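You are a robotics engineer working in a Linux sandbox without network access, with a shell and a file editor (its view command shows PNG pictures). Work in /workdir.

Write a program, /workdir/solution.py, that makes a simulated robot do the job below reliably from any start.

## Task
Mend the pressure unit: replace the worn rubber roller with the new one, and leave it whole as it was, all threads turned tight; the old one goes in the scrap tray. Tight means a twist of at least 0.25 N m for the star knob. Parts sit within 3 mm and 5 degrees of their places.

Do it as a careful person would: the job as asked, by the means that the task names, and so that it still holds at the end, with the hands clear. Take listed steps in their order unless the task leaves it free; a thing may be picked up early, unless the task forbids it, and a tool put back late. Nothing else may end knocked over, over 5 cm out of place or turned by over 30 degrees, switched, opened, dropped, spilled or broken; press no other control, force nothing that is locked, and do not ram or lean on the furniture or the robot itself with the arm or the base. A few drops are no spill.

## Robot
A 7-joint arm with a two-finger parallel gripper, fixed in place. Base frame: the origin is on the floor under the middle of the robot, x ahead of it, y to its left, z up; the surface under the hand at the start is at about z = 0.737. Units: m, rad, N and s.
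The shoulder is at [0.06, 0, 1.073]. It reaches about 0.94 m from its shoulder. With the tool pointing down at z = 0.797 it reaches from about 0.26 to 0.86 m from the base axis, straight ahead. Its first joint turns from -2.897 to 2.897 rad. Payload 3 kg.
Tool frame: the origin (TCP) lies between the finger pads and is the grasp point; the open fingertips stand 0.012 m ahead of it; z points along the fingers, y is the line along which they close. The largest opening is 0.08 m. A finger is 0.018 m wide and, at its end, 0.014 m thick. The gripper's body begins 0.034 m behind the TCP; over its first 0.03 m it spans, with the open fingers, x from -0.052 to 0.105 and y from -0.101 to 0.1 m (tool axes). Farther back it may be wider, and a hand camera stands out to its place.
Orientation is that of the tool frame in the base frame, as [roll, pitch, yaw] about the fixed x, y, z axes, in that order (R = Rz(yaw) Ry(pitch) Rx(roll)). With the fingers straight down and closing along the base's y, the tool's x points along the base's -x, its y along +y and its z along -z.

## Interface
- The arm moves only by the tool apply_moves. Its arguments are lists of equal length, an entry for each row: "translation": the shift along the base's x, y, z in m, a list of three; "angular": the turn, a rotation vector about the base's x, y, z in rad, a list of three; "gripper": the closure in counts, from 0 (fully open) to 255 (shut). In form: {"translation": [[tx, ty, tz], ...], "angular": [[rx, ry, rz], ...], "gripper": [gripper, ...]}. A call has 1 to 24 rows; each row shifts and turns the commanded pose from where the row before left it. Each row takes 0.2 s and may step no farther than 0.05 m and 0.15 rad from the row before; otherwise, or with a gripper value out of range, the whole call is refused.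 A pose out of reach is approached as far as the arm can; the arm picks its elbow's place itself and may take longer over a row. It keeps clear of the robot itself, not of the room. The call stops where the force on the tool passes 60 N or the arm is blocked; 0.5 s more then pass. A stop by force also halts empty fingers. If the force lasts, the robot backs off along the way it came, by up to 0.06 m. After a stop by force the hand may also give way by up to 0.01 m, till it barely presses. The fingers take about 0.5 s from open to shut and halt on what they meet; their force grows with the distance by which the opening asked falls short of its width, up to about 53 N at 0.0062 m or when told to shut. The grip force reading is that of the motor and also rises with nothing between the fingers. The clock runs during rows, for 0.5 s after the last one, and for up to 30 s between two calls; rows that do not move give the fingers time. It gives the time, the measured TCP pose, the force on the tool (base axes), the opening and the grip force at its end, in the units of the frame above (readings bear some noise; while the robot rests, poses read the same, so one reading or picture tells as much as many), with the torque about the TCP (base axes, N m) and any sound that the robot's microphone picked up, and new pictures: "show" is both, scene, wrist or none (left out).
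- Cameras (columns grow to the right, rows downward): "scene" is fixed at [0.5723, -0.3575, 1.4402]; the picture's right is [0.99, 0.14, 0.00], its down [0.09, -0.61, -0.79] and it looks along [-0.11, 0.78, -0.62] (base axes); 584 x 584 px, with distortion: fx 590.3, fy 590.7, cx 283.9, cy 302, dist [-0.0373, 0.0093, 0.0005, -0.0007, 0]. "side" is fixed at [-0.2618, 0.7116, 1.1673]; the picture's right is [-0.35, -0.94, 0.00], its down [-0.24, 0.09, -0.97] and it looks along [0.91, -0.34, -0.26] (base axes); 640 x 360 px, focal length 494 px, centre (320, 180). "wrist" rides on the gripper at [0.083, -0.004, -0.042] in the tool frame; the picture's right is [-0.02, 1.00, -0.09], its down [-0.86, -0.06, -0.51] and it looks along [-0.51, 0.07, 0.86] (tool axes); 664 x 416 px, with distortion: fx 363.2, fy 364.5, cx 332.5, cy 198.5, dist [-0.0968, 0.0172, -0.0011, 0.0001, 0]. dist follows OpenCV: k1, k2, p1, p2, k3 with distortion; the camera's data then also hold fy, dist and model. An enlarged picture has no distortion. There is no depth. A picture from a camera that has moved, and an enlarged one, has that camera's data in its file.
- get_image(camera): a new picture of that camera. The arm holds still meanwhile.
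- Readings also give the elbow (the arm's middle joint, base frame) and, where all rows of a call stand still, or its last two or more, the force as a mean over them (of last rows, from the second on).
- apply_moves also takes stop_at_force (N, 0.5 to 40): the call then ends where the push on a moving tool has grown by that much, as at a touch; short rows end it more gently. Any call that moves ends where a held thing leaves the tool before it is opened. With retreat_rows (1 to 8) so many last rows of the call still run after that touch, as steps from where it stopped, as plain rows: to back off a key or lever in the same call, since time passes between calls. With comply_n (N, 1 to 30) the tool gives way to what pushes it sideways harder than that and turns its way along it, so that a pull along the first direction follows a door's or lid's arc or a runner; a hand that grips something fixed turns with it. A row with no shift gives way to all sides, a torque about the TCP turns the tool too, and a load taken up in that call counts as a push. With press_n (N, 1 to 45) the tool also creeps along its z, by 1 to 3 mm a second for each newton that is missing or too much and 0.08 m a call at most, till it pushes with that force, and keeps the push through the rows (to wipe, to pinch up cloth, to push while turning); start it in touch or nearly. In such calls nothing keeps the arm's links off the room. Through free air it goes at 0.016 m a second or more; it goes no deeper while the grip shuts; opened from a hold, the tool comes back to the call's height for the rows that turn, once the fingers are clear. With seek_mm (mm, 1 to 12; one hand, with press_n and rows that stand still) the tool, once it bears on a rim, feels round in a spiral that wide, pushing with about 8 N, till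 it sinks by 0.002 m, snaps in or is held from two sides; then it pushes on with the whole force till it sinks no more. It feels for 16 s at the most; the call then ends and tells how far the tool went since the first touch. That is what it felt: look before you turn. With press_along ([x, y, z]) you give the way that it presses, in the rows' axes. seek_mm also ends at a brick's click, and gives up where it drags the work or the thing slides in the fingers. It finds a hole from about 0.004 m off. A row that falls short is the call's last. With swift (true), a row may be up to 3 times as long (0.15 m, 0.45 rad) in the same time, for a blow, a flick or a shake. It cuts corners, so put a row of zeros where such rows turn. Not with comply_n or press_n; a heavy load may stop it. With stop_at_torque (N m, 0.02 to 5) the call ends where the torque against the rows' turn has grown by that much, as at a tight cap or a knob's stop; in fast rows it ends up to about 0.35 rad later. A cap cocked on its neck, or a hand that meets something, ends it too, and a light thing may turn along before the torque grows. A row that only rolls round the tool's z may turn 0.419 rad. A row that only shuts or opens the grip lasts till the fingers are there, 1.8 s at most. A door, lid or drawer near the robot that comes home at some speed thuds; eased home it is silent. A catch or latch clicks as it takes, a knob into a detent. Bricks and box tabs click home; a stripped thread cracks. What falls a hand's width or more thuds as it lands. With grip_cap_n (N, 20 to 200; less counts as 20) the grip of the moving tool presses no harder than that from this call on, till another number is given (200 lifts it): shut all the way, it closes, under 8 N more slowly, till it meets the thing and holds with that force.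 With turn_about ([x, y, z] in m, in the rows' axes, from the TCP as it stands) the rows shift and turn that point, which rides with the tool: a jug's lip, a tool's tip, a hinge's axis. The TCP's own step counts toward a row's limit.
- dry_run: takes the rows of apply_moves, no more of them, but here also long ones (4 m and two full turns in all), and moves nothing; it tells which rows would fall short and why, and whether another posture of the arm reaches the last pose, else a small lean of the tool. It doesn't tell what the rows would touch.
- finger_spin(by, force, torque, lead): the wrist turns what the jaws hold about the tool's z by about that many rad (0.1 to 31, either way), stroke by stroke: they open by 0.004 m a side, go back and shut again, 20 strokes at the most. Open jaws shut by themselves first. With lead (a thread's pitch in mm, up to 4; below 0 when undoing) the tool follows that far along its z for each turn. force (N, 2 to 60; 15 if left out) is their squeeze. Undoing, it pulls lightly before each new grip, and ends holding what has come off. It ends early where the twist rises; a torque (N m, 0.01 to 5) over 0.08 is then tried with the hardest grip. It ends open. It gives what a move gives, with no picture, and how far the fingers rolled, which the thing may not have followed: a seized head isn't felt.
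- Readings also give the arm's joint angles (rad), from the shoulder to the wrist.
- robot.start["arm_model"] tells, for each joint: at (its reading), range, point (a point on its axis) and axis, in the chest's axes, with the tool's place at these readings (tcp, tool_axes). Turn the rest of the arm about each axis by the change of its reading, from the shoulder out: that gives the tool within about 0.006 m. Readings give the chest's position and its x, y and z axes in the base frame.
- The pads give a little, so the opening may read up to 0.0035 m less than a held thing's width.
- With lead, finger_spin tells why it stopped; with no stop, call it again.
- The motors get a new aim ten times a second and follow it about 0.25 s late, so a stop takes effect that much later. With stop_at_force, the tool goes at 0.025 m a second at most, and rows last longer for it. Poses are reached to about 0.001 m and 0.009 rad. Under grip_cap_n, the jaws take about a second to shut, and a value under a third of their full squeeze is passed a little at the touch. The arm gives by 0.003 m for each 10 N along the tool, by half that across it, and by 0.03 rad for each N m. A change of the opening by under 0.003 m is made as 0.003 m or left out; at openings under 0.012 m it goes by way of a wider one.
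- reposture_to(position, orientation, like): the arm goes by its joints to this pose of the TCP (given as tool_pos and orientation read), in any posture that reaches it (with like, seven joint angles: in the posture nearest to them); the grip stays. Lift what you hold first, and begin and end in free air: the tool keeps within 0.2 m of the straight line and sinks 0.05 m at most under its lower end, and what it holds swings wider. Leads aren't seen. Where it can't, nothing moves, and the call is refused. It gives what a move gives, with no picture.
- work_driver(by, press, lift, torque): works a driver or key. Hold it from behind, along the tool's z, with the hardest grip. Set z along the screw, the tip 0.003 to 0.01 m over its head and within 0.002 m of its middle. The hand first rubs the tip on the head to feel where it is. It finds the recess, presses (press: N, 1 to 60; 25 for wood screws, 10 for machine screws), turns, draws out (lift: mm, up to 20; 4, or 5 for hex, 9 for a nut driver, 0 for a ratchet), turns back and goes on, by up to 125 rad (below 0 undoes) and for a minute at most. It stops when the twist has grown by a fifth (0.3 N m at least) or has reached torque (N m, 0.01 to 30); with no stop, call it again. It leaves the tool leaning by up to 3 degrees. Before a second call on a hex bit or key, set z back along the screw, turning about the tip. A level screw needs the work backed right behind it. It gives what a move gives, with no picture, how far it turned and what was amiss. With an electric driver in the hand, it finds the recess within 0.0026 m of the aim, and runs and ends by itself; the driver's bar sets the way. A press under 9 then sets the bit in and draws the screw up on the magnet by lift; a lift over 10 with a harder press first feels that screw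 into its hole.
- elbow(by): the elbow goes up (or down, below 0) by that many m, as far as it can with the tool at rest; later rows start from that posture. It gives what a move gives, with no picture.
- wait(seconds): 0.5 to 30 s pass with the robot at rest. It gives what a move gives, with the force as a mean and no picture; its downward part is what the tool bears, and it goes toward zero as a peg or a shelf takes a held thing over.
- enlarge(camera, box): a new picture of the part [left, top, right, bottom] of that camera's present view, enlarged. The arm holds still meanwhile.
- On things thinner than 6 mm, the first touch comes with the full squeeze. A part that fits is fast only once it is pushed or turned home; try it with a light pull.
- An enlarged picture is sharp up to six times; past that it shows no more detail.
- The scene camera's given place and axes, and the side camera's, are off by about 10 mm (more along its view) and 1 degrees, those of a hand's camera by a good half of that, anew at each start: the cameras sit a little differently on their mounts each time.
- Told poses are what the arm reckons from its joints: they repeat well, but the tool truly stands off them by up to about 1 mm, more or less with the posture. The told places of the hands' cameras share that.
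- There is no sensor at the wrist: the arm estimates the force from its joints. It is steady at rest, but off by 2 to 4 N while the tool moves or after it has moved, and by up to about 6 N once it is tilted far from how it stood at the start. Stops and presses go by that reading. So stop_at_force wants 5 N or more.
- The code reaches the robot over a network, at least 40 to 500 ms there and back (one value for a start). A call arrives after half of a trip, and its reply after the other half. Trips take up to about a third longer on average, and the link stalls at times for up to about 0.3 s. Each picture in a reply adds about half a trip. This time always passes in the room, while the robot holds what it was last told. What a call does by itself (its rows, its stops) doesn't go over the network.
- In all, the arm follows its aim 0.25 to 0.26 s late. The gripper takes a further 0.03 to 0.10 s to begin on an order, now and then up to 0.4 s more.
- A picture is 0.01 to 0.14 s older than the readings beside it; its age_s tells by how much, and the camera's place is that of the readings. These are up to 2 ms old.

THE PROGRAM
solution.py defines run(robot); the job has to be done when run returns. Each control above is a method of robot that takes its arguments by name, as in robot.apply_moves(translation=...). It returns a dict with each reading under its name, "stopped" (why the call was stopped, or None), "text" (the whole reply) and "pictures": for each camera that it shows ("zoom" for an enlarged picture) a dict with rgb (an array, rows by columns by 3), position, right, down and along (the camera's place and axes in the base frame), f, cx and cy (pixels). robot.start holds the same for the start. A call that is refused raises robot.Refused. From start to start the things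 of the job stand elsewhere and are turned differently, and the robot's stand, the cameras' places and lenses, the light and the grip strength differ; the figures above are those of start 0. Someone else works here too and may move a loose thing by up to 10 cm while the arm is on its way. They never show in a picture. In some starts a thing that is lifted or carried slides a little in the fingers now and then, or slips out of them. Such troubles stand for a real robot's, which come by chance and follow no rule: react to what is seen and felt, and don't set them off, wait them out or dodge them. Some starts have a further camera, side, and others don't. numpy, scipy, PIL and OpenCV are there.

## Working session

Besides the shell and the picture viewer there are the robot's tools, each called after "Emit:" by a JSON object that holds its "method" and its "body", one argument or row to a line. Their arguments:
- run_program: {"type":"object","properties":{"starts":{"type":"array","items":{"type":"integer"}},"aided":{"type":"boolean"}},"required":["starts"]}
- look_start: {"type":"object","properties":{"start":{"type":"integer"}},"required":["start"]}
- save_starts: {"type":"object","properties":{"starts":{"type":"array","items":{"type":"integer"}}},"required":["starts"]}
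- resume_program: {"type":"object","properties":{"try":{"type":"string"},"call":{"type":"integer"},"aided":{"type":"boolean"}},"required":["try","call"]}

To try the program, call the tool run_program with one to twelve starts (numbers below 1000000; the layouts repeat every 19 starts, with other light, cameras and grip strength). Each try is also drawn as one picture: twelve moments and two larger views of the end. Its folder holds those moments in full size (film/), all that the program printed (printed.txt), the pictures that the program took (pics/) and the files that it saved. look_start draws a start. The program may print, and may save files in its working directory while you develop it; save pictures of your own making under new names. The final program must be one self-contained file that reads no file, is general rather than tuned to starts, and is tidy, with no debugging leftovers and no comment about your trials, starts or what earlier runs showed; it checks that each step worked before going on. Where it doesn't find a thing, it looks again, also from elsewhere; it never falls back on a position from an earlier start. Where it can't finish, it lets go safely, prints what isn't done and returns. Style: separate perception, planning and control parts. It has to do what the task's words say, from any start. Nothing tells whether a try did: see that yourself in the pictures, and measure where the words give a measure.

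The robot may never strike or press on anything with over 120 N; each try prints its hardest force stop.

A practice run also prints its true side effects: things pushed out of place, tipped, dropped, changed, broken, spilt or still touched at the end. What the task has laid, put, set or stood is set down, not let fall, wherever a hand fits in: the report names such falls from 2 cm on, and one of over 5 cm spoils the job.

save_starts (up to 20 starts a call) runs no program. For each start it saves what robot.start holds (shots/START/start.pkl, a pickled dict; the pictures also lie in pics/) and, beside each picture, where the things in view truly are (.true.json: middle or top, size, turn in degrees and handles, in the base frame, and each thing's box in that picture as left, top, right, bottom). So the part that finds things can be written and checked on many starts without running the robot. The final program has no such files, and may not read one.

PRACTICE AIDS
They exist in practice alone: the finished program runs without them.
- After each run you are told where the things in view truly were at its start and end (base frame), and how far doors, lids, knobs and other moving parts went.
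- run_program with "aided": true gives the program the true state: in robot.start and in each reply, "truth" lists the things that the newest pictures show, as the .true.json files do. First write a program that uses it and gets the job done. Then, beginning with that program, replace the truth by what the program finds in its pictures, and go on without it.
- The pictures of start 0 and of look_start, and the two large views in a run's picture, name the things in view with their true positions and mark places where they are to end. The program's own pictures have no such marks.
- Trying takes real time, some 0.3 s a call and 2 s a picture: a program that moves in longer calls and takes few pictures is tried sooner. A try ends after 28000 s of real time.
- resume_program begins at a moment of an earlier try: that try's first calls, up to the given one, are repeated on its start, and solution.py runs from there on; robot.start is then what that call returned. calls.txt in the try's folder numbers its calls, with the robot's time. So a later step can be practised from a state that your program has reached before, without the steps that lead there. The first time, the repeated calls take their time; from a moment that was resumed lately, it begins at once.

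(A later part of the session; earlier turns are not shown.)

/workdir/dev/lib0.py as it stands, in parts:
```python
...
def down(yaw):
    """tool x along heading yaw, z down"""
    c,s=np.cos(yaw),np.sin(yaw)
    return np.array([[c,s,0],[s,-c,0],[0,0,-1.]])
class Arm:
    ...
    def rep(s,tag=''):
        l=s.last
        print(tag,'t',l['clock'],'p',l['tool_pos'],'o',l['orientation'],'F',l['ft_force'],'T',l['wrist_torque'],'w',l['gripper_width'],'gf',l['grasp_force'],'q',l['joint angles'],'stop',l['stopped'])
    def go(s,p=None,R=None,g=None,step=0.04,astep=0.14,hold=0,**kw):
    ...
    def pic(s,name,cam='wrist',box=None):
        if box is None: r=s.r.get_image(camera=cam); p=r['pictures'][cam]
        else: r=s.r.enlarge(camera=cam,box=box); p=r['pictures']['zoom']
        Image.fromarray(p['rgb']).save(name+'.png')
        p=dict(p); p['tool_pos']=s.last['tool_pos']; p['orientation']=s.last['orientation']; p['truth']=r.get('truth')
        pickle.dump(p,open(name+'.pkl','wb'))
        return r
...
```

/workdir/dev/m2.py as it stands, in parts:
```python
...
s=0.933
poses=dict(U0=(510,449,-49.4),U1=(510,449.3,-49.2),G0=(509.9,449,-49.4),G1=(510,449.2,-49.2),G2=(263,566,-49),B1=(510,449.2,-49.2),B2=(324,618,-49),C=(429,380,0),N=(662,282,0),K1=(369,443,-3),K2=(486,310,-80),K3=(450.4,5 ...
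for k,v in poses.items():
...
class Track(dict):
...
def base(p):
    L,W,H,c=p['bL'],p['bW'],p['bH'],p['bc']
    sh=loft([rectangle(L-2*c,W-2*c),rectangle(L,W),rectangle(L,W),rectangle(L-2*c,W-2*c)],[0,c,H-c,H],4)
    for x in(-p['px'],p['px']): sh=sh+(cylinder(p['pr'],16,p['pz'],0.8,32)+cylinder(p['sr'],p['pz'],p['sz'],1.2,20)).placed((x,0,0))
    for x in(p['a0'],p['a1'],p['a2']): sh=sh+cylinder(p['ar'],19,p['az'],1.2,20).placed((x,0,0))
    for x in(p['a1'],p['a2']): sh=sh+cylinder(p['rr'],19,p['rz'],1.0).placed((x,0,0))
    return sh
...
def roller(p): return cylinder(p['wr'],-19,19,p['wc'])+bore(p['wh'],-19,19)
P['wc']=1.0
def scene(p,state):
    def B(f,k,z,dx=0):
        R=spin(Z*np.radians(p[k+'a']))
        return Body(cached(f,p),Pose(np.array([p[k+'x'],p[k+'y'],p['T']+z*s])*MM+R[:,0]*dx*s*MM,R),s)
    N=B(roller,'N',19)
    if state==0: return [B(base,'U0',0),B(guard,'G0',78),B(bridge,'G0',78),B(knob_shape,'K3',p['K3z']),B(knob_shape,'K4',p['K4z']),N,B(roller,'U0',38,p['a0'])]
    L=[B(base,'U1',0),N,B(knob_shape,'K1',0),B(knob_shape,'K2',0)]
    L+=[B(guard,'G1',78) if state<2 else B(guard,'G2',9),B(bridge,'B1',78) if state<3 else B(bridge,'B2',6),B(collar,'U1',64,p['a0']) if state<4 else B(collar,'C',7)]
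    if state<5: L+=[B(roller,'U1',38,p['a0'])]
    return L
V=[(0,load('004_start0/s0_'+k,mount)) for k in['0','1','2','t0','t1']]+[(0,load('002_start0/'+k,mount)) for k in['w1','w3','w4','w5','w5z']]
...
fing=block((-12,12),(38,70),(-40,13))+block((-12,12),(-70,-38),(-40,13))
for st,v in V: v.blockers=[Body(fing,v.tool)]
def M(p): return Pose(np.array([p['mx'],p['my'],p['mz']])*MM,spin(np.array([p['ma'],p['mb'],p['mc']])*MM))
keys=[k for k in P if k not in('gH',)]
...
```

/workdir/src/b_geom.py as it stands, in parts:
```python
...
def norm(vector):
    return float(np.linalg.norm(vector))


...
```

View /workdir/view/a.png

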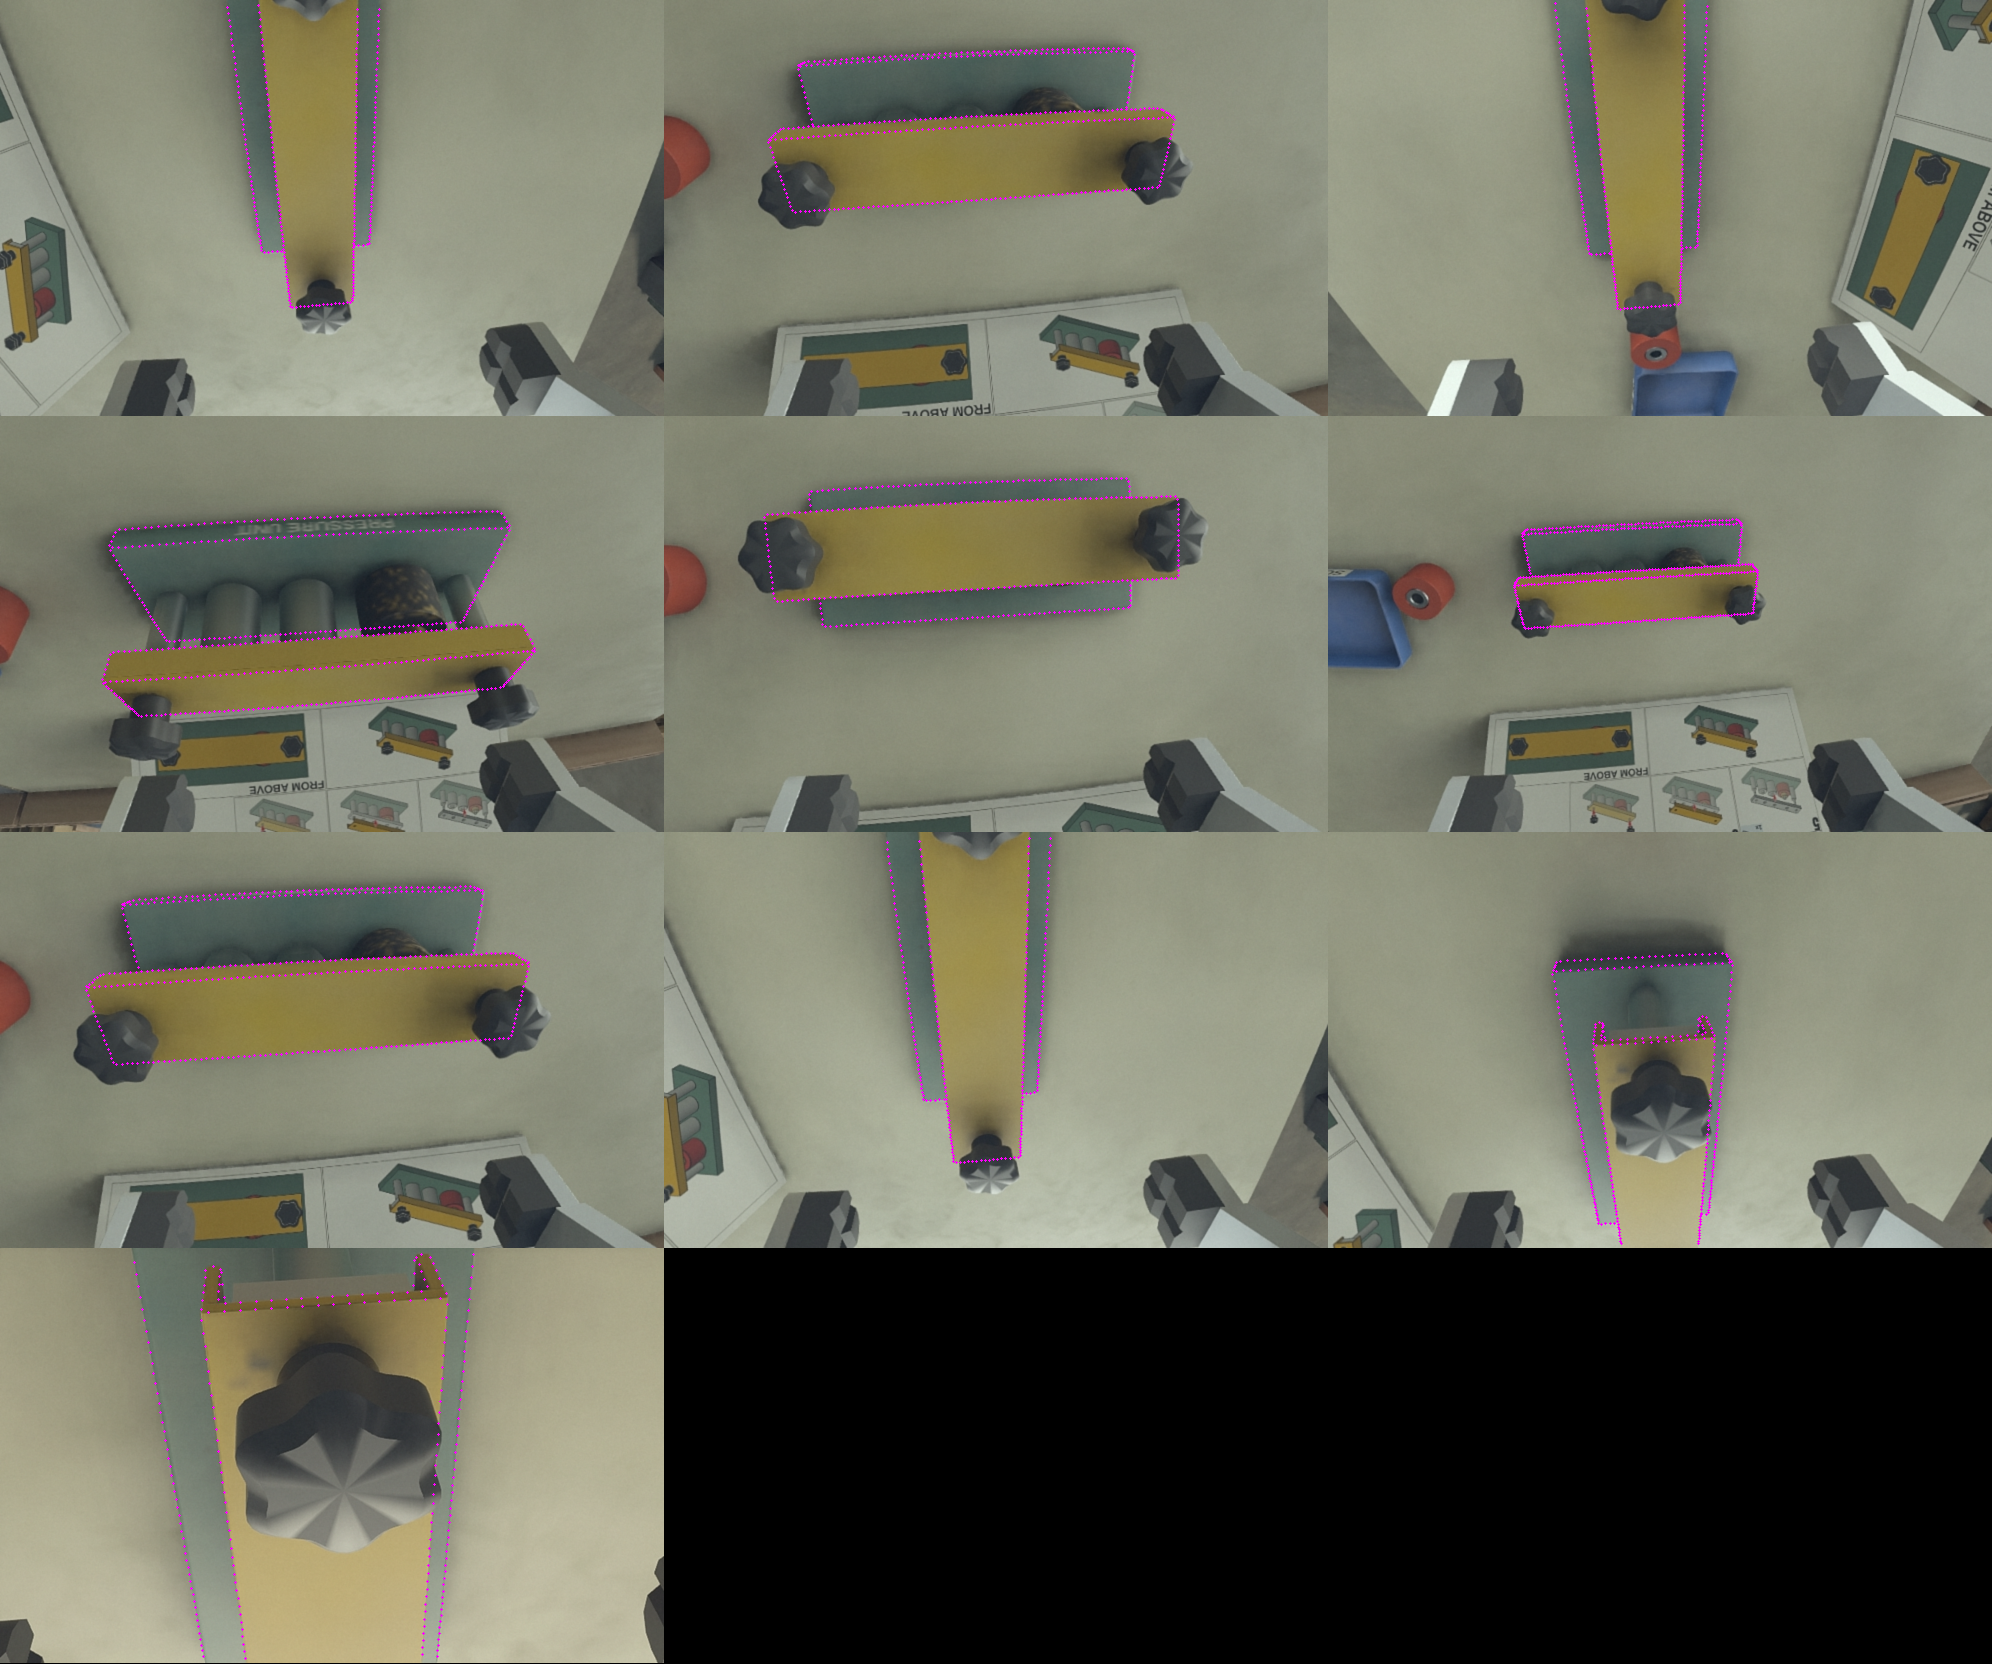

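```bash
cd /workdir/dev; python3 - <<'E'
s=open('m2.py').read()
s=s.replace("U1=(510,449.3,-49.2),","U1=(510.2,449.3,-49.2),U2=(510.4,449.3,-49.2),U3=(510.1,449.3,-49.2),U4=(510.8,449.7,-49.2),U5=(510.3,449.3,-49),")
s=s.replace("B(base,'U1',0)","B(base,f'U{state}',0)").replace("B(collar,'U1'","B(collar,f'U{state}'").replace("B(roller,'U1'","B(roller,f'U{state}'")
s=s.replace("for st,v in V:\n    S=scene(P,st); h,","for st,v in V[:25]+V[31:]:\n    S=scene(P,st); h,")
s=s.replace("P['wc']=1.0","P.update(wc=1.0,gL=230.8,bL=238,ar=5.8,az=81,sr=3.7,h1=3.9,gh=4.2,ch=7,wh=11,kc0=1,kc=0.8,kz0=15.9,kz1=16.1,kh=9.8,ka=1.4,sc=1.2,ac=1.2)").replace("p['sz'],1.2,","p['sz'],p['sc'],").replace("p['az'],1.2,","p['az'],p['ac'],")
open('m2.py','w').write(s)
E
python3 m2.py | tail -4
```

```text
2 0.2821537136275136
2 0.28864058583238755
{'gL': 230.76, 'gW': 46.87, 'gH': 18.0, 'bL': 237.54, 'bW': 99.44, 'bH': 16.3, 'bc': 1.37, 'px': 97.9, 'pr': 9.89, 'pz': 72.1, 'sr': 3.82, 'sz': 98.98, 'ar': 6.0, 'az': 80.46, 'a0': -52.03, 'a1': 7.91, 'a2': 55.89, 'rr': 18.0, 'rz': 71.04, 'brL': 225.62, 'brW': 36.12, 'h1': 3.84, 'h2': 6.16, 'gh': 4.18, 'cr': 13.85, 'ch': 7.12, 'wr': 26.8, 'wh': 11.16, 'kr': 17.36, 'ka': 1.4, 'kb': 0.03, 'kc0': 1.0, 'kc': 0.79, 'kz0': 15.93, 'kz1': 16.76, 'kz2': 25.88, 'kz3': 29.09, 'kh': 9.76, 'mx': -2.21, 'my': 0.56, 'mz': -6.39, 'ma': 3.2, 'mb': 5.03, 'mc': 5.32, 'T': 736.95, 'U0x': 510.08, 'U0y': 448.98, 'U0a': -49.33, 'U1x': 510.39, 'U1y': 449.16, 'U1a': -49.29, 'U2x': 510.42, 'U2y': 449.26, 'U2a': -49.25, 'U3x': 510.0, 'U3y': 449.34, 'U3a': -49.24, 'U4x': 511.01, 'U4y': 449.86, 'U4a': -49.19, 'U5x': 510.34, 'U5y': 449.39, 'U5a': -48.9, 'G0x': 509.93, 'G0y': 449.04, 'G0a': -49.3, 'G1x': 510.44, 'G1y': 449.01, 'G1a': -48.94, 'G2x': 263.06, 'G2y': 565.77, 'G2a': -49.02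, 'B1x': 510.51, 'B1y': 449.2, 'B1a': -49.1, 'B2x': 323.67, 'B2y': 618.45, 'B2a': -49.28, 'Cx': 429.25, 'Cy': 380.06, 'Ca': -0.11, 'Nx': 661.86, 'Ny': 282.13, 'Na': -0.2, 'K1x': 368.77, 'K1y': 443.52, 'K1a': -2.7, 'K2x': 486.58, 'K2y': 310.23, 'K2a': -79.65, 'K3x': 450.3, 'K3y': 518.28, 'K3a': 86.34, 'K4x': 569.26, 'K4y': 379.91, 'K4a': -106.3, 'K3z': 87.59, 'K4z': 87.89, 'wc': 1.08, 'sc': -0.02, 'ac': 0.62}
0 [-0.15  0.28  0.  ] -0.7 | 0 [0.12 0.04 0.  ] 0.7 | 0 [ 0.18 -0.56  0.  ] -1.0 | 0 [-0.05 -0.08  0.  ] 0.9 | 0 [ 0.01 -0.02  0.  ] -0.4 | 0 [-0.14 -0.05  0.  ] -0.1 | 0 [-0.17 -0.02  0.  ] 0.8 | 0 [-0.2   0.45  0.  ] -0.5 | 0 [ 0.51 -0.41  0.  ] -1.1 | 0 [ 0.11 -0.12  0.  ] 0.3 | 1 [-0.06  0.15  0.  ] -0.4 | 1 [0.05 0.04 0.  ] 1.9 | 1 [-0.02 -0.03  0.  ] -0.4 | 2 [ 0.1  -0.05  0.  ] -1.1 | 2 [0.12 0.06 0.  ] 0.9 | 2 [-0.26  0.25  0.  ] -0.3 | 3 [-0.09  0.04  0.  ] 0.6 | 3 [-0.11  0.    0.  ] -1.0 | 3 [ 0.29 -0.16  0.  ] -0.5 | 4 [-0.17 -0.13  0.  ] -1.5 | 4 [0.01 0.05 0.  ] -1.0 | 4 [ 0.25 -0.07  0.  ] -0.8 | 5 [-0.01  0.09  0.  ] -0.5 | 5 [-0.24 -0.07  0.  ] 0.9 | 5 [ 0.17 -0.03  0.  ] 0.9 | 5 [-0.07 -0.17  0.  ] -0.8 | 5 [-0.07  0.01  0.  ] 0.9 | 5 [0.18 0.02 0.  ] -1.3 | 5 [ 0.09 -0.03  0.  ] 1.0 | 
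```

View /workdir/view/a.png

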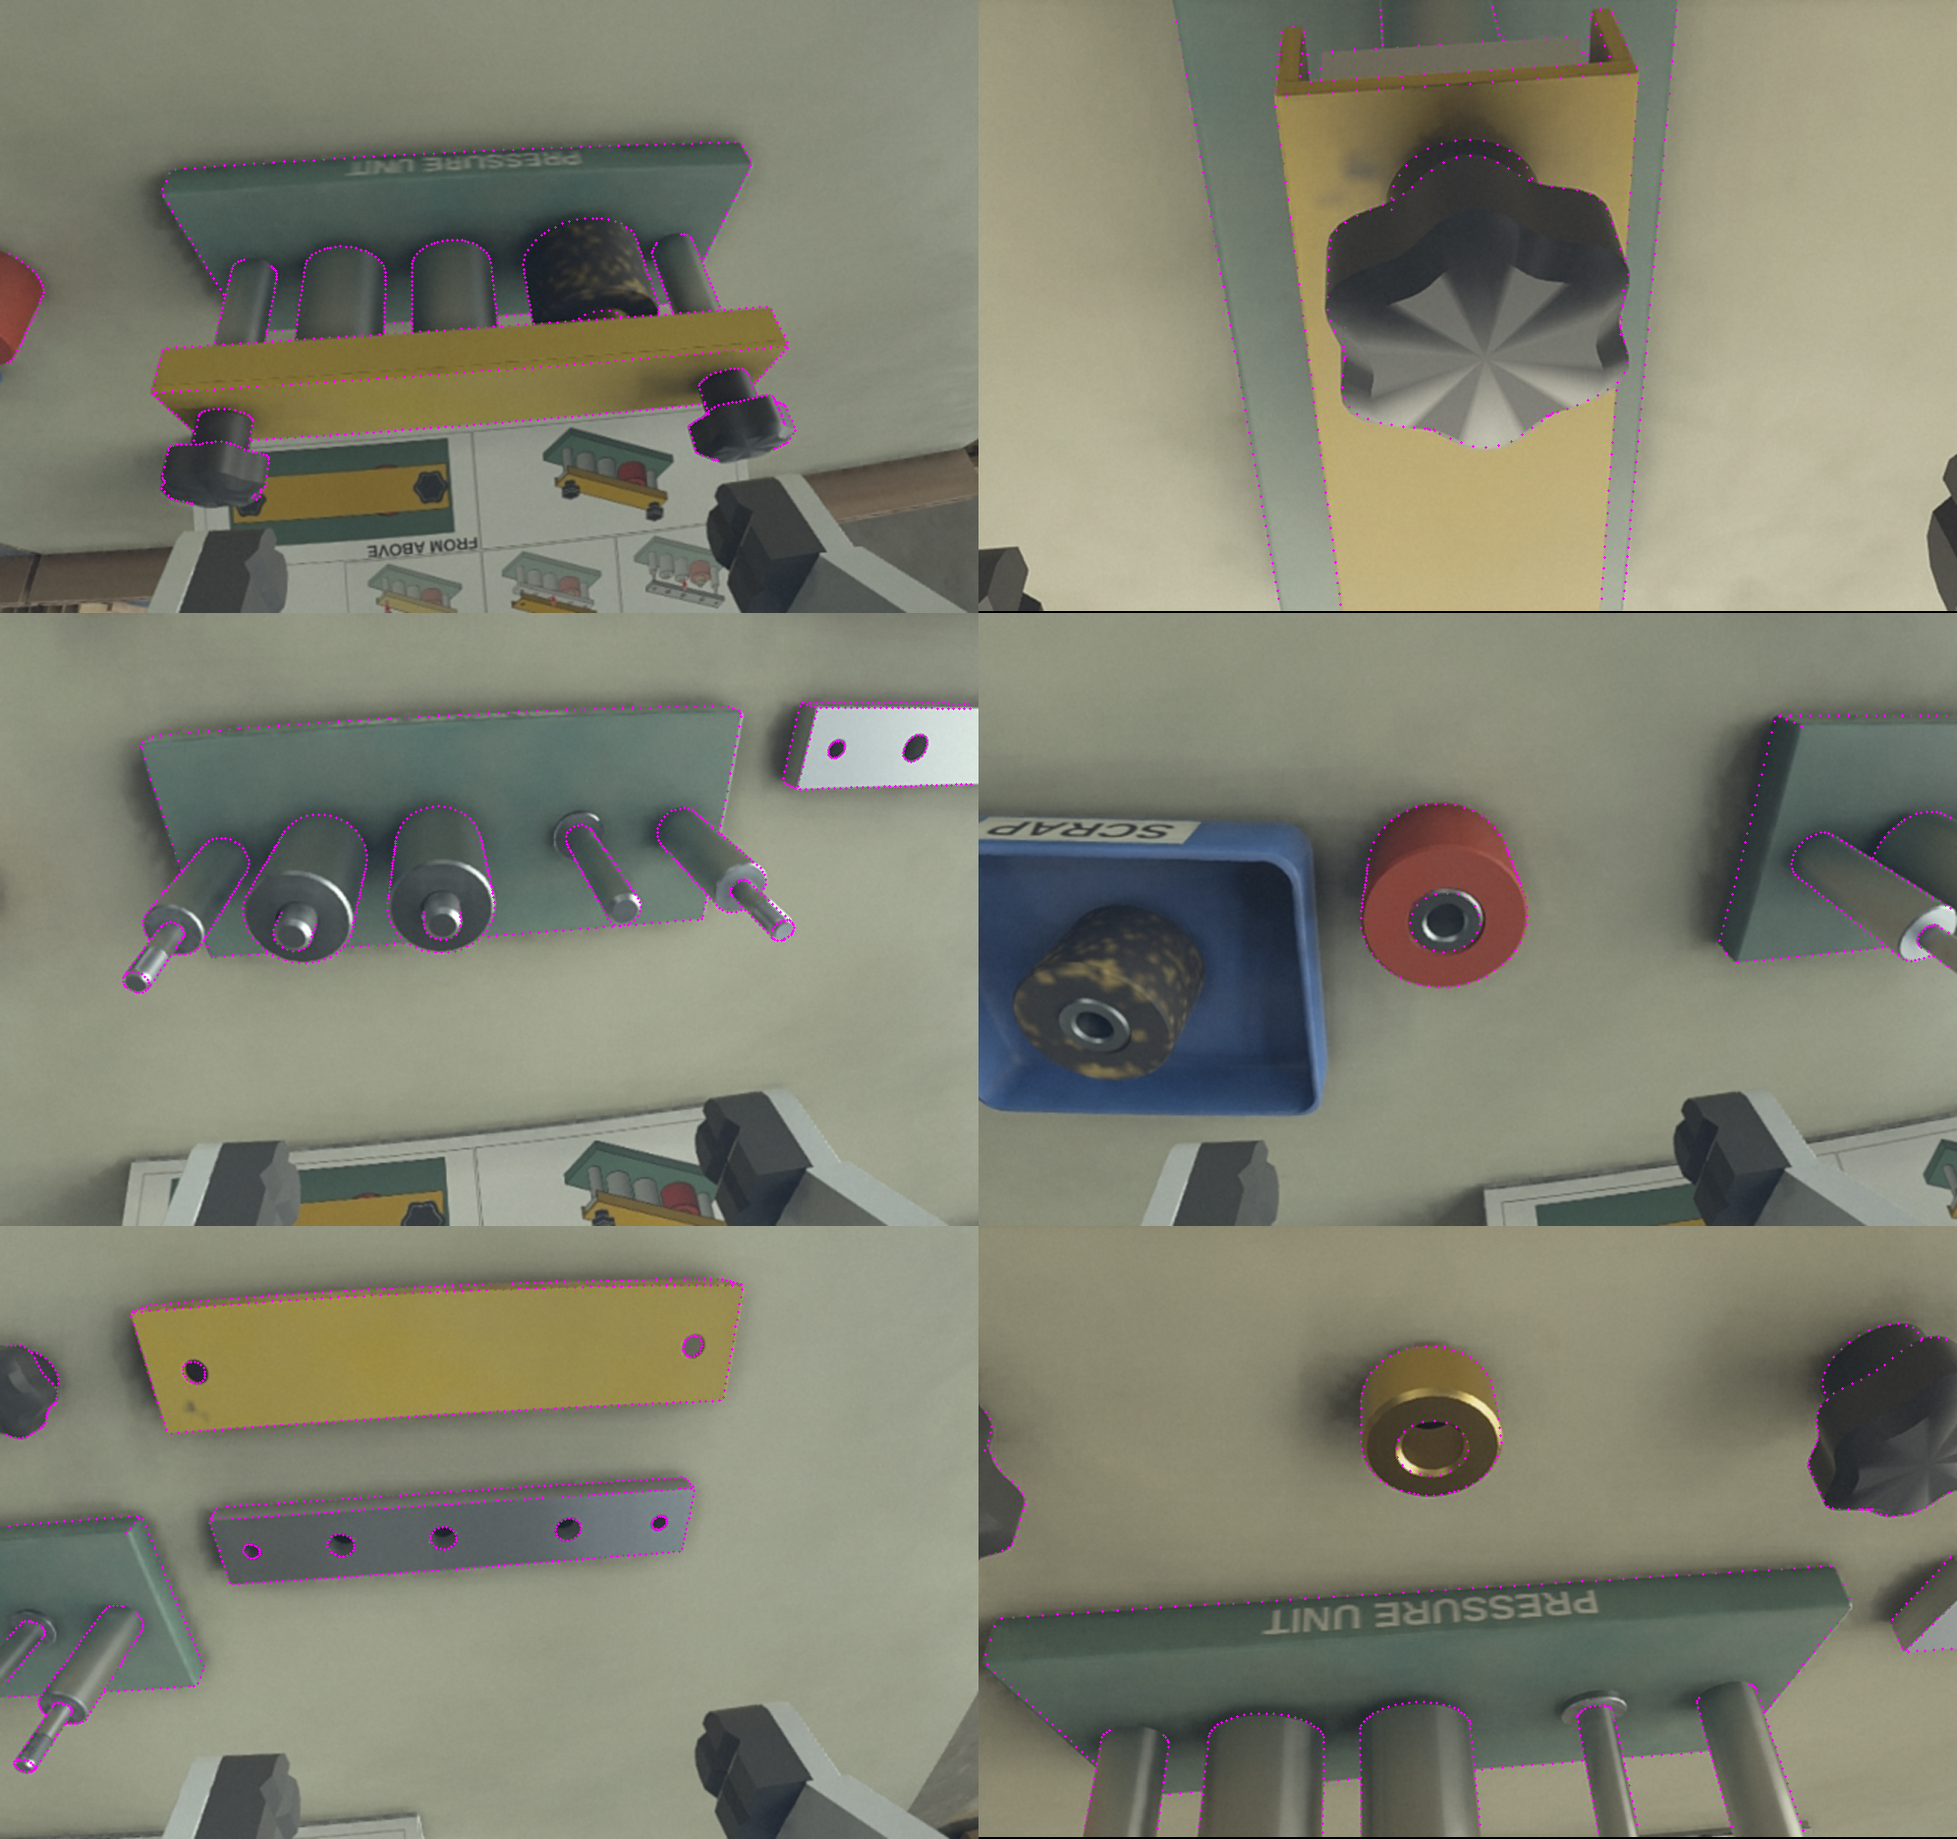

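```bash
cd /workdir; tail -2 runs/005_start0/calls.txt; cat dev/lib0.py - > solution.py <<'E'
def cnt(w): return int(round(255*(1-w/0.08)))
def run(robot):
    a=Arm(robot,cnt(0.075))
    c=np.array([0.51034,0.44939,0.0]); yaw=np.radians(-48.9); s=0.933e-3; T=0.737
    u=np.array([np.cos(yaw),np.sin(yaw),0]); v=np.array([-u[1],u[0],0]); Z=np.array([0,0,1.])
    def tk(r,*names):
        print('   ',[(t['name'],t['centre'],t['yaw'],t['tilt'],t['foot_top_z']) for t in r['truth'] if t['name'] in names])
    def P(x,y,z): return c+x*u+y*v+z*Z
    def err():
        return a.p-np.array(a.last['tool_pos']),Rot.from_matrix(a.R@Rot.from_euler('xyz',a.last['orientation']).as_matrix().T).as_rotvec()
    def fine(n=5,gain=0.5,dz=0):
        out=[]
        for i in range(n+1):
            e,rv=err(); out.append(f"{np.round(e[:2]*1000,1)}{np.round(rv*1000).astype(int)}")
            if i==n or (np.linalg.norm(e[:2])<0.00025 and abs(rv[2])<0.0025): break
            e[2]=0; a.p=a.p-dz*Z
            a.last=robot.apply_moves(translation=[(gain*e-dz*Z).tolist()],angular=[(gain*rv).tolist()],gripper=[a.g])
        print('     fine',' '.join(out))
    RL=down(yaw-np.pi)
    a.go(P(0,-0.1,1.0),down(yaw-np.pi/2)); robot.get_image(camera='scene')
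    def job(name,src,syaw,h,w,x,zseat,zin,offs):
        a.go([src[0],src[1],0.89],down(syaw-np.pi),g=cnt(w)); a.go([src[0],src[1],T+h],step=0.03); fine()
        a.go(g=255,grip_cap_n=200); a.rep('shut'); a.pic(name[:3]+'_0')
        a.go([src[0],src[1],T+h+0.11]); a.go(P(x,0,T+h+0.11),RL); a.pic(name[:3]+'_1')
        for k,(ox,oy) in enumerate(offs):
            a.go(P(x+ox*1e-3,oy*1e-3,T+h+zin*s+0.008),RL,step=0.02); fine(dz=0.001*(k%2))
            a.go(P(x+ox*1e-3,oy*1e-3,T+h+zseat*s-0.005),step=0.003,stop_at_force=8)
            l=a.last; p=np.array(l['tool_pos'])-P(x,0,T+h+zseat*s)
            print(name,ox,oy,'->',np.round([p@u*1000,p@v*1000,p[2]*1000],1),l['ft_force'],l['wrist_torque'],bool(l['stopped']),l.get('sound')); tk(l,name,'roller base')
            if k<len(offs)-1: a.go(a.p+(zin-zseat)*s*Z+0.008*Z-p[2]*Z,step=0.01)
    def leave(w):
        a.go(g=cnt(w)); a.go([a.p[0],a.p[1],0.89])
    job('new roller',(0.66186,0.28213),yaw,0.032,0.072,-52*s,19,81,[(3,0),(0,2.2),(1.5,0),(0,0)]); leave(0.07)
    job('brass collar',(0.42925,0.38006),yaw+np.pi/2,0.0145,0.05,-52*s,57,81,[(3,0),(0,2.2),(1.5,0),(0,0)]); leave(0.05)
    job('bridge plate',(0.32367,0.61845),np.radians(-49.28),0.0135,0.05,0,72,100,[(2.2,0),(0,1.5),(1,0),(0,0.6),(0,0)]); leave(0.05)
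    job('finger guard',(0.26306,0.56577),np.radians(-49.02),0.015,0.065,0,69,100,[(2.2,0),(0,1.5),(1,0),(0,0)]); leave(0.065)
    job('star knob',(0.36877,0.44352),np.radians(-2.7+60),0.023,0.055,-98*s,87,100,[(3,0),(0,2.2),(1.5,0),(0,1),(0,0)])
E
```

```text
237 378.2 s get_image
238 378.5 s enlarge
```

Emit:
{"method": "resume_program", "body": {
  "try": "005_start0",
  "call": 238,
  "aided": true
}}

```text
start 0: the program ran to its end; ended at 629 s after 222 calls; force stops 0; side effects: pu knob1 is still touched; picture: runs/006_start0/film.png
truly, at the start (base frame, m): new roller middle [0.662, 0.282, 0.755], turned 33.0 degrees; steel roller middle [0.515, 0.443, 0.779], turned -49.0 degrees; steel roller middle [0.544, 0.409, 0.779], turned -49.0 degrees; bridge plate middle [0.51, 0.449, 0.81], turned -49.0 degrees; finger guard middle [0.51, 0.449, 0.81], turned -49.0 degrees; star knob middle [0.45, 0.518, 0.832], turned 87.0 degrees; star knob middle [0.569, 0.38, 0.833], turned -106.0 degrees; worn rubber roller middle [0.478, 0.486, 0.773], turned -49.0 degrees; scrap top [0.758, 0.214, 0.741], turned -55.0 degrees
truly, at the end (base frame, m): new roller middle [0.478, 0.484, 0.773], turned 35.0 degrees; brass collar middle [0.478, 0.485, 0.797], turned -138.0 degrees; steel roller middle [0.515, 0.443, 0.779], turned -48.0 degrees; steel roller middle [0.545, 0.409, 0.779], turned -48.0 degrees; bridge plate middle [0.51, 0.448, 0.81], turned -48.0 degrees; finger guard middle [0.51, 0.449, 0.81], turned -48.0 degrees; star knob middle [0.45, 0.518, 0.843], turned -109.0 degrees; star knob middle [0.486, 0.31, 0.751], turned -80.0 degrees; worn rubber roller middle [0.758, 0.214, 0.759], turned -49.0 degrees; scrap top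 [0.758, 0.214, 0.741], turned -55.0 degrees; roller base middle [0.51, 0.448, 0.784], turned -48.0 degrees; roller leaflet middle [0.732, 0.642, 0.87], turned -48.0 degrees; scrap tray middle [0.758, 0.214, 0.751], turned -55.0 degrees
 0 0 -> [0.6 0.1 1.2] [-1.7, 1.1, -2.1] [-0.09, -0.13, 0.06] True None
    [('finger guard', [0.51, 0.45, 0.812], -49.0, 0, [0.803, 0.82]), ('roller base', [0.51, 0.449, 0.784], -49.0, 0, [0.737, 0.831])]
     fine [0.4 0.3][-3  0 -2] [-0.2  0.1][-3  0 -2] [-0.2  0.1][-3  0 -2] [ 0.3 -0.7][6 0 0] [ 0.3 -0.7][ 6  0 -2] [-0.2 -0.2][-3  0 -2]
shut t 591.0 p [0.3691, 0.4437, 0.7602] o [3.14, 0.002, -2.14] F [-0.5, 1.5, -0.6] T [-0.06, -0.03, -0.05] w 0.0342 gf 52.7 q [1.1, 0.567, -0.117, 2.211, 0.182, 0.37, -0.169] stop None
     fine [0.4 0.3][-2  6  5] [-0.5  0.4][ 2 -3 -4] [0.2 0.2][ 0  0 -2] [0.2 0.2][ 0  0 -2] [0.2 0.2][ 0  0 -2] [0.2 0.2][0 0 7]
star knob 3 0 -> [ 3.5  0.5 12.3] [-2.4, 0.1, 1.5] [-0.03, -0.3, 0.08] True None
    [('star knob', [0.453, 0.516, 0.844], -109.0, 0, [0.83, 0.858]), ('star knob', [0.486, 0.31, 0.751], -80.0, 0, [0.737, 0.764]), ('roller base', [0.51, 0.449, 0.784], -49.0, 0, [0.737, 0.831])]
     fine [ 0.9 -0.4][ 1 -1 -2] [-0.6  0.6][ 0  0 -2] [ 0.9 -0.6][ 0  0 -2] [-0.1  0.5][ 0  0 -2] [ 0.2 -0.8][ 0  0 -2] [-0.2  0.5][ 0  0 -2]
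star knob 0 2.2 -> [ 0.2  1.8 11.7] [-2.9, -0.8, -0.9] [0.16, -0.27, -0.06] True None
    [('star knob', [0.452, 0.52, 0.844], -109.0, 0, [0.83, 0.857]), ('star knob', [0.486, 0.31, 0.751], -80.0, 0, [0.737, 0.764]), ('roller base', [0.51, 0.449, 0.784], -49.0, 0, [0.737, 0.831])]
     fine [-0.7 -0.3][ 0  0 -2] [ 0.5 -0.3][0 0 7] [ 0.4 -0.2][0 0 7] [-0.4 -0.6][-1  9 -2] [-0.8  0.8][ 0  0 -2] [ 0.7 -0.3][ 0  0 -2]
star knob 1.5 0 -> [ 1.2 -0.4  7.1] [-2.3, 1.4, 1.3] [0.07, -0.24, -0.02] True None
    [('star knob', [0.45, 0.517, 0.839], -109.0, 0, [0.825, 0.852]), ('star knob', [0.486, 0.31, 0.751], -80.0, 0, [0.737, 0.764]), ('roller base', [0.51, 0.449, 0.784], -49.0, 0, [0.737, 0.831])]
     fine [-0.9  0.1][ 0  0 -2] [0.5 0.3][ 0  0 -2] [0.2 0.6][ 0  0 -2] [ 0.3 -0.3][ 0  0 -2] [ 0.3 -0.2][0 0 7] [-0.3 -0.3][ 0  0 -2]
star knob 0 1 -> [-0.3  1.5 12.4] [-2.9, 0.6, 1.5] [0.06, -0.29, -0.02] True None
    [('star knob', [0.451, 0.52, 0.844], -109.0, 0, [0.831, 0.858]), ('star knob', [0.486, 0.31, 0.751], -80.0, 0, [0.737, 0.764]), ('roller base', [0.51, 0.448, 0.784], -48.0, 0, [0.737, 0.831])]
     fine [-0.1 -0.2][ 0  0 -2]
star knob 0 0 -> [ 0.4 -0.4 11.6] [-3.5, 0.6, -0.2] [-0.09, -0.23, 0.08] True None
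    [('star knob', [0.45, 0.518, 0.843], -109.0, 0, [0.83, 0.857]), ('star knob', [0.486, 0.31, 0.751], -80.0, 0, [0.737, 0.764]), ('roller base', [0.51, 0.448, 0.784], -48.0, 0, [0.737, 0.831])]
```

```bash
cd /workdir; R=$(ls -d runs/* | tail -1); sed -e 's/star knob/k/g; s/roller base/b/g; s/ q \[[^]]*\]//; s/stop None//' $R/printed.txt | tr -d "'," | tr -s ' ' | cut -c1-190 | head -90
```

```text
 fine [-0. 0.6][ 0 5 -5] [ 0.3 -0.3][ 0 5 -5] [ 0.2 -0.2][ 0 5 -5] [ 0.2 -0.2][ 1 -4 3] [ 0.2 -0.2][ 1 -4 3] [-0. 0.8][1 5 3]
shut t 390.6 p [0.6623 0.2816 0.7682] o [3.138 0.004 2.285] F [-1.4 2.9 1.1] T [-0.38 -0.25 -0.06] w 0.0493 gf 53.3 
 fine [-0.6 0.9][-3 0 3] [ 0.2 -0.2][-3 0 3] [ 0.2 -0.2][-3 0 3] [ 0.3 -0. ][-3 0 -5] [-0.8 -0.2][-3 0 -5] [-0.3 0.1][-1 1 3]
new roller 3 0 -> [ 2.2 0.4 55.6] [-2.3 1.1 0.5] [-0.05 -0.08 -0.04] True None
 [(new roller [0.48 0.485 0.829] 33.0 1 [0.811 0.847]) (b [0.51 0.449 0.784] -49.0 0 [0.737 0.831])]
 fine [-0.2 1. ][5 2 2] [0.2 0.2][-3 -1 2] [0. 0.3][-3 -1 2] [-0.3 0.1][ 1 2 -4] [-0.3 0.1][ 1 2 -4] [0.1 0.1][ 1 2 -4]
new roller 0 2.2 -> [ 0.3 2.1 56.3] [-0.4 1.0 1.0] [-0.09 -0.06 -0.08] True None
 [(new roller [0.48 0.487 0.83] 33.0 0 [0.812 0.848]) (b [0.51 0.449 0.784] -49.0 0 [0.737 0.831])]
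 fine [ 0.3 -0.1][1 2 5] [ 0.3 -0.1][1 2 5] [-0.6 -0.1][-6 -1 -4] [-0.3 -0.2][ 1 2 -4] [-0.2 0. ][ 3 0 -4] [-0.1 -0.1][3 0 5]
new roller 1.5 0 -> [ 1.2 -0.4 -0.7] [-0.2 1.6 0.1] [-0.17 -0.02 0.05] True None
 [(new roller [0.478 0.485 0.773] 33.0 1 [0.755 0.791]) (b [0.51 0.449 0.784] -49.0 0 [0.737 0.831])]
 fine [-0.7 0.2][ 5 -1 -3] [0.4 0.5][ 4 -1 -3] [0. 0.1][-5 -2 3] [0. 0.1][-2 -2 2]
new roller 0 0 -> [ 0.5 0.5 55.2] [-0.7 0.3 0.5] [-0.07 0.01 -0.06] True None
 [(new roller [0.479 0.486 0.829] 33.0 0 [0.811 0.847]) (b [0.51 0.449 0.784] -49.0 0 [0.737 0.831])]
 fine [ 0.4 -0.2][-3 3 -5] [ 0.9 -0.2][-2 3 4] [ 0.9 -0.2][-2 3 4] [-0.5 -0.2][ 0 -5 -5] [-0.3 -0.4][ 0 -5 -5] [ 0.7 -0.2][-2 2 4]
shut t 439.4 p [0.4286 0.3802 0.7508] o [-3.14 0.003 -2.428] F [-0.8 1.3 0.5] T [-0.04 -0.12 -0.03] w 0.025 gf 53.0 
 fine [ 0. -0.][ 0 -3 4] [-0.1 0.4][ 1 -4 4] [-0.1 0.3][ 1 -4 4] [0. 0.4][ 0 5 -5] [0.1 0.2][ 0 5 -5] [ 0.2 -0.5][ 1 -4 3]
brass collar 3 0 -> [ 1.5 0.1 20.2] [-2.5 2.5 1.7] [-0.16 0.03 -0.05] True None
 [(brass collar [0.48 0.485 0.818] -139.0 1 [0.811 0.825]) (b [0.51 0.449 0.784] -49.0 0 [0.737 0.831])]
 fine [-0.5 1. ][0 5 3] [-0.3 -0.2][ 1 5 -7] [-0.8 0.5][ 2 -6 3] [0.1 0.4][ 2 -3 2] [-0.4 -0.4][ 1 3 -4] [-0.1 0.3][ 0 3 -4]
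brass collar 0 2.2 -> [ 0.4 1.1 20.3] [-0.1 0.2 1.9] [-0.05 0.18 -0.06] True None
 [(brass collar [0.48 0.486 0.818] -138.0 1 [0.811 0.825]) (b [0.51 0.449 0.784] -49.0 0 [0.737 0.831])]
 fine [-0.5 -0.4][-7 1 5] [-0.3 -0.7][2 2 5] [-0.5 -0.6][ 1 3 -4] [0.5 0.7][ 0 3 -4] [-0.7 -0.6][ 4 -6 5] [0.3 0.3][-5 0 -2]
brass collar 1.5 0 -> [ 0.4 -0.1 -0.7] [-0.8 0.0 0.5] [0.05 -0.05 0.02] True None
 [(brass collar [0.479 0.485 0.797] -138.0 1 [0.79 0.804]) (b [0.51 0.449 0.784] -49.0 0 [0.737 0.831])]
 fine [-1.3 1.1][-4 -1 -2] [0. 0.][6 1 7] [0.3 0.3][-3 -1 -2] [0. 0.][-3 -1 -2]
brass collar 0 0 -> [ 0. -0.1 19.1] [-1.9 0.9 0.1] [-0.18 -0.24 0.05] True None
 [(brass collar [0.479 0.486 0.817] -138.0 1 [0.81 0.824]) (b [0.51 0.449 0.784] -49.0 0 [0.737 0.831])]
 fine [-0.3 -0.5][4 3 1] [-0.2 -0.2][4 3 1] [-0.2 -0.2][4 3 1] [0.1 1. ][-4 -6 3] [0.4 0.1][-5 3 -6] [ 0.1 -0. ][ 5 2 -4]
shut t 485.7 p [0.3236 0.6185 0.7504] o [-3.14 0.005 2.278] F [-2.0 0.2 1.7] T [0.19 -0.25 -0.04] w 0.033 gf 53.4 
 fine [-0.3 0.6][3 0 5] [-0.4 0.3][ 4 -1 -4] [-0.3 0.2][ 4 -1 -4] [-0.1 -0.6][-5 -2 5] [-0. -0.6][-2 -2 3] [0.5 0.2][-2 -2 3]
bridge plate 2.2 0 -> [ 0.4 -0.5 12. ] [-2.7 2.9 -3.0] [-0.03 -0.02 -0.08] True None
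 [(bridge plate [0.511 0.449 0.822] -49.0 0 [0.816 0.828]) (b [0.51 0.449 0.784] -49.0 0 [0.737 0.831])]
 fine [-1.3 1.9][-1 1 -7] [-1. 0.4][5 2 2] [0.4 0.2][5 2 2] [ 0.4 -0. ][5 2 2] [ 0.1 -0. ][-5 1 1]
bridge plate 0 1.5 -> [ 0.6 1.9 25.3] [-1.5 -1.0 1.8] [-0.03 -0.14 0.0] True None
 [(bridge plate [0.512 0.45 0.836] -49.0 0 [0.83 0.842]) (b [0.51 0.449 0.784] -49.0 0 [0.737 0.831])]
 fine [-0.1 -0.1][-3 1 -2]
bridge plate 1 0 -> [ 0.2 -0.1 -0.2] [-2.1 1.9 0.1] [-0.09 0.0 0.01] True None
 [(bridge plate [0.511 0.449 0.81] -49.0 0 [0.804 0.816]) (b [0.51 0.449 0.784] -49.0 0 [0.737 0.831])]
 fine [-0.1 0.5][4 1 5] [0.1 0.3][3 2 5] [-0.2 0.4][ 2 2 -4] [-0.3 0.4][ 2 2 -4] [-0.3 0.3][-3 -7 3] [-0.1 0.3][-1 -6 2]
bridge plate 0 0.6 -> [-0.1 0.4 -0.3] [-1.3 0.2 0.8] [0.03 -0.25 -0.08] True None
 [(bridge plate [0.511 0.449 0.81] -49.0 0 [0.804 0.816]) (b [0.51 0.449 0.784] -49.0 0 [0.737 0.831])]
 fine [ 0.5 -0.4][-4 4 2] [ 0.3 -0.4][ 3 4 -6] [ 0.2 -0.3][ 3 4 -4] [-0.2 0.8][ 4 -5 5] [-0.5 -0. ][-3 2 -2] [-0.3 -0. ][-2 1 -2]
bridge plate 0 0 -> [ 0.5 0.1 -0.3] [-1.7 -0.4 1.8] [0.15 -0.13 -0.07] True None
 [(bridge plate [0.511 0.449 0.81] -49.0 0 [0.804 0.816]) (b [0.51 0.449 0.784] -49.0 0 [0.737 0.831])]
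 fine [-0.2 -1.3][ 4 -1 -2] [ 0.7 -0.3][ 2 -3 -2] [ 0.5 -0.1][ 4 -1 -1] [ 0.5 -0.1][ 4 -1 -1] [-0.3 0.6][-2 3 6] [-0.4 0.7][-2 3 6]
shut t 541.0 p [0.2633 0.5651 0.7515] o [3.14 0.0 2.286] F [-1.1 1.0 -1.3] T [-0.08 -0.05 -0.12] w 0.0432 gf 52.7 
 fine [-0. 0.2][-2 3 3] [-0. 0.2][-2 3 1]
finger guard 2.2 0 -> [ 1.7 0.3 -0.5] [-0.7 0.1 1.6] [0.19 0.12 0.01] True None
 [(finger guard [0.511 0.449 0.81] -49.0 0 [0.802 0.818]) (b [0.51 0.449 0.784] -49.0 0 [0.737 0.831])]
 fine [-0.3 0.5][-2 3 2] [-0.2 0.4][-2 3 2] [-0.2 0.6][ 0 -8 -7] [0.6 0.1][-2 3 2] [ 0.6 -0.1][-1 1 2] [-0.4 -0.3][-2 3 2]
finger guard 0 1.5 -> [-0. 1. 13.3] [-0.9 0.6 -1.1] [0.05 -0.12 -0.03] True None
 [(finger guard [0.511 0.451 0.824] -49.0 0 [0.816 0.832]) (b [0.51 0.449 0.784] -49.0 0 [0.737 0.831])]
 fine [-0.5 -0.6][ 0 0 -3] [-0.6 -0.1][6 1 3] [-0.2 -0.1][5 0 3] [-0.4 0.2][-3 -1 3] [-0.2 0. ][-3 -1 3] [0.9 0. ][-4 -1 -5]
finger guard 1 0 -> [ 0.5 0.4 -0.7] [-2.0 0.4 2.8] [-0.47 -0.41 -0.22] True None
 [(finger guard [0.511 0.45 0.81] -49.0 0 [0.802 0.818]) (b [0.51 0.449 0.784] -49.0 0 [0.737 0.831])]
 fine [0.8 0.4][ 5 0 -5] [-0.5 0.3][5 0 4] [0. 0.1][5 0 4] [-0.1 0.3][-5 -2 -4] [ 0.1 -0. ][-3 -1 -4] [-0.3 0.4][3 0 3]
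finger guard 0 0 -> [0.6 0.1 1.2] [-1.7 1.1 -2.1] [-0.09 -0.13 0.06] True None
 [(finger guard [0.51 0.45 0.812] -49.0 0 [0.803 0.82]) (b [0.51 0.449 0.784] -49.0 0 [0.737 0.831])]
 fine [0.4 0.3][-3 0 -2] [-0.2 0.1][-3 0 -2] [-0.2 0.1][-3 0 -2] [ 0.3 -0.7][6 0 0] [ 0.3 -0.7][ 6 0 -2] [-0.2 -0.2][-3 0 -2]
shut t 591.0 p [0.3691 0.4437 0.7602] o [3.14 0.002 -2.14] F [-0.5 1.5 -0.6] T [-0.06 -0.03 -0.05] w 0.0342 gf 52.7 
 fine [0.4 0.3][-2 6 5] [-0.5 0.4][ 2 -3 -4] [0.2 0.2][ 0 0 -2] [0.2 0.2][ 0 0 -2] [0.2 0.2][ 0 0 -2] [0.2 0.2][0 0 7]
k 3 0 -> [ 3.5 0.5 12.3] [-2.4 0.1 1.5] [-0.03 -0.3 0.08] True None
 [(k [0.453 0.516 0.844] -109.0 0 [0.83 0.858]) (k [0.486 0.31 0.751] -80.0 0 [0.737 0.764]) (b [0.51 0.449 0.784] -49.0 0 [0.737 0.831])]
 fine [ 0.9 -0.4][ 1 -1 -2] [-0.6 0.6][ 0 0 -2] [ 0.9 -0.6][ 0 0 -2] [-0.1 0.5][ 0 0 -2] [ 0.2 -0.8][ 0 0 -2] [-0.2 0.5][ 0 0 -2]
k 0 2.2 -> [ 0.2 1.8 11.7] [-2.9 -0.8 -0.9] [0.16 -0.27 -0.06] True None
 [(k [0.452 0.52 0.844] -109.0 0 [0.83 0.857]) (k [0.486 0.31 0.751] -80.0 0 [0.737 0.764]) (b [0.51 0.449 0.784] -49.0 0 [0.737 0.831])]
 fine [-0.7 -0.3][ 0 0 -2] [ 0.5 -0.3][0 0 7] [ 0.4 -0.2][0 0 7] [-0.4 -0.6][-1 9 -2] [-0.8 0.8][ 0 0 -2] [ 0.7 -0.3][ 0 0 -2]
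k 1.5 0 -> [ 1.2 -0.4 7.1] [-2.3 1.4 1.3] [0.07 -0.24 -0.02] True None
 [(k [0.45 0.517 0.839] -109.0 0 [0.825 0.852]) (k [0.486 0.31 0.751] -80.0 0 [0.737 0.764]) (b [0.51 0.449 0.784] -49.0 0 [0.737 0.831])]
 fine [-0.9 0.1][ 0 0 -2] [0.5 0.3][ 0 0 -2] [0.2 0.6][ 0 0 -2] [ 0.3 -0.3][ 0 0 -2] [ 0.3 -0.2][0 0 7] [-0.3 -0.3][ 0 0 -2]
k 0 1 -> [-0.3 1.5 12.4] [-2.9 0.6 1.5] [0.06 -0.29 -0.02] True None
 [(k [0.451 0.52 0.844] -109.0 0 [0.831 0.858]) (k [0.486 0.31 0.751] -80.0 0 [0.737 0.764]) (b [0.51 0.448 0.784] -48.0 0 [0.737 0.831])]
 fine [-0.1 -0.2][ 0 0 -2]
k 0 0 -> [ 0.4 -0.4 11.6] [-3.5 0.6 -0.2] [-0.09 -0.23 0.08] True None
 [(k [0.45 0.518 0.843] -109.0 0 [0.83 0.857]) (k [0.486 0.31 0.751] -80.0 0 [0.737 0.764]) (b [0.51 0.448 0.784] -48.0 0 [0.737 0.831])]
```

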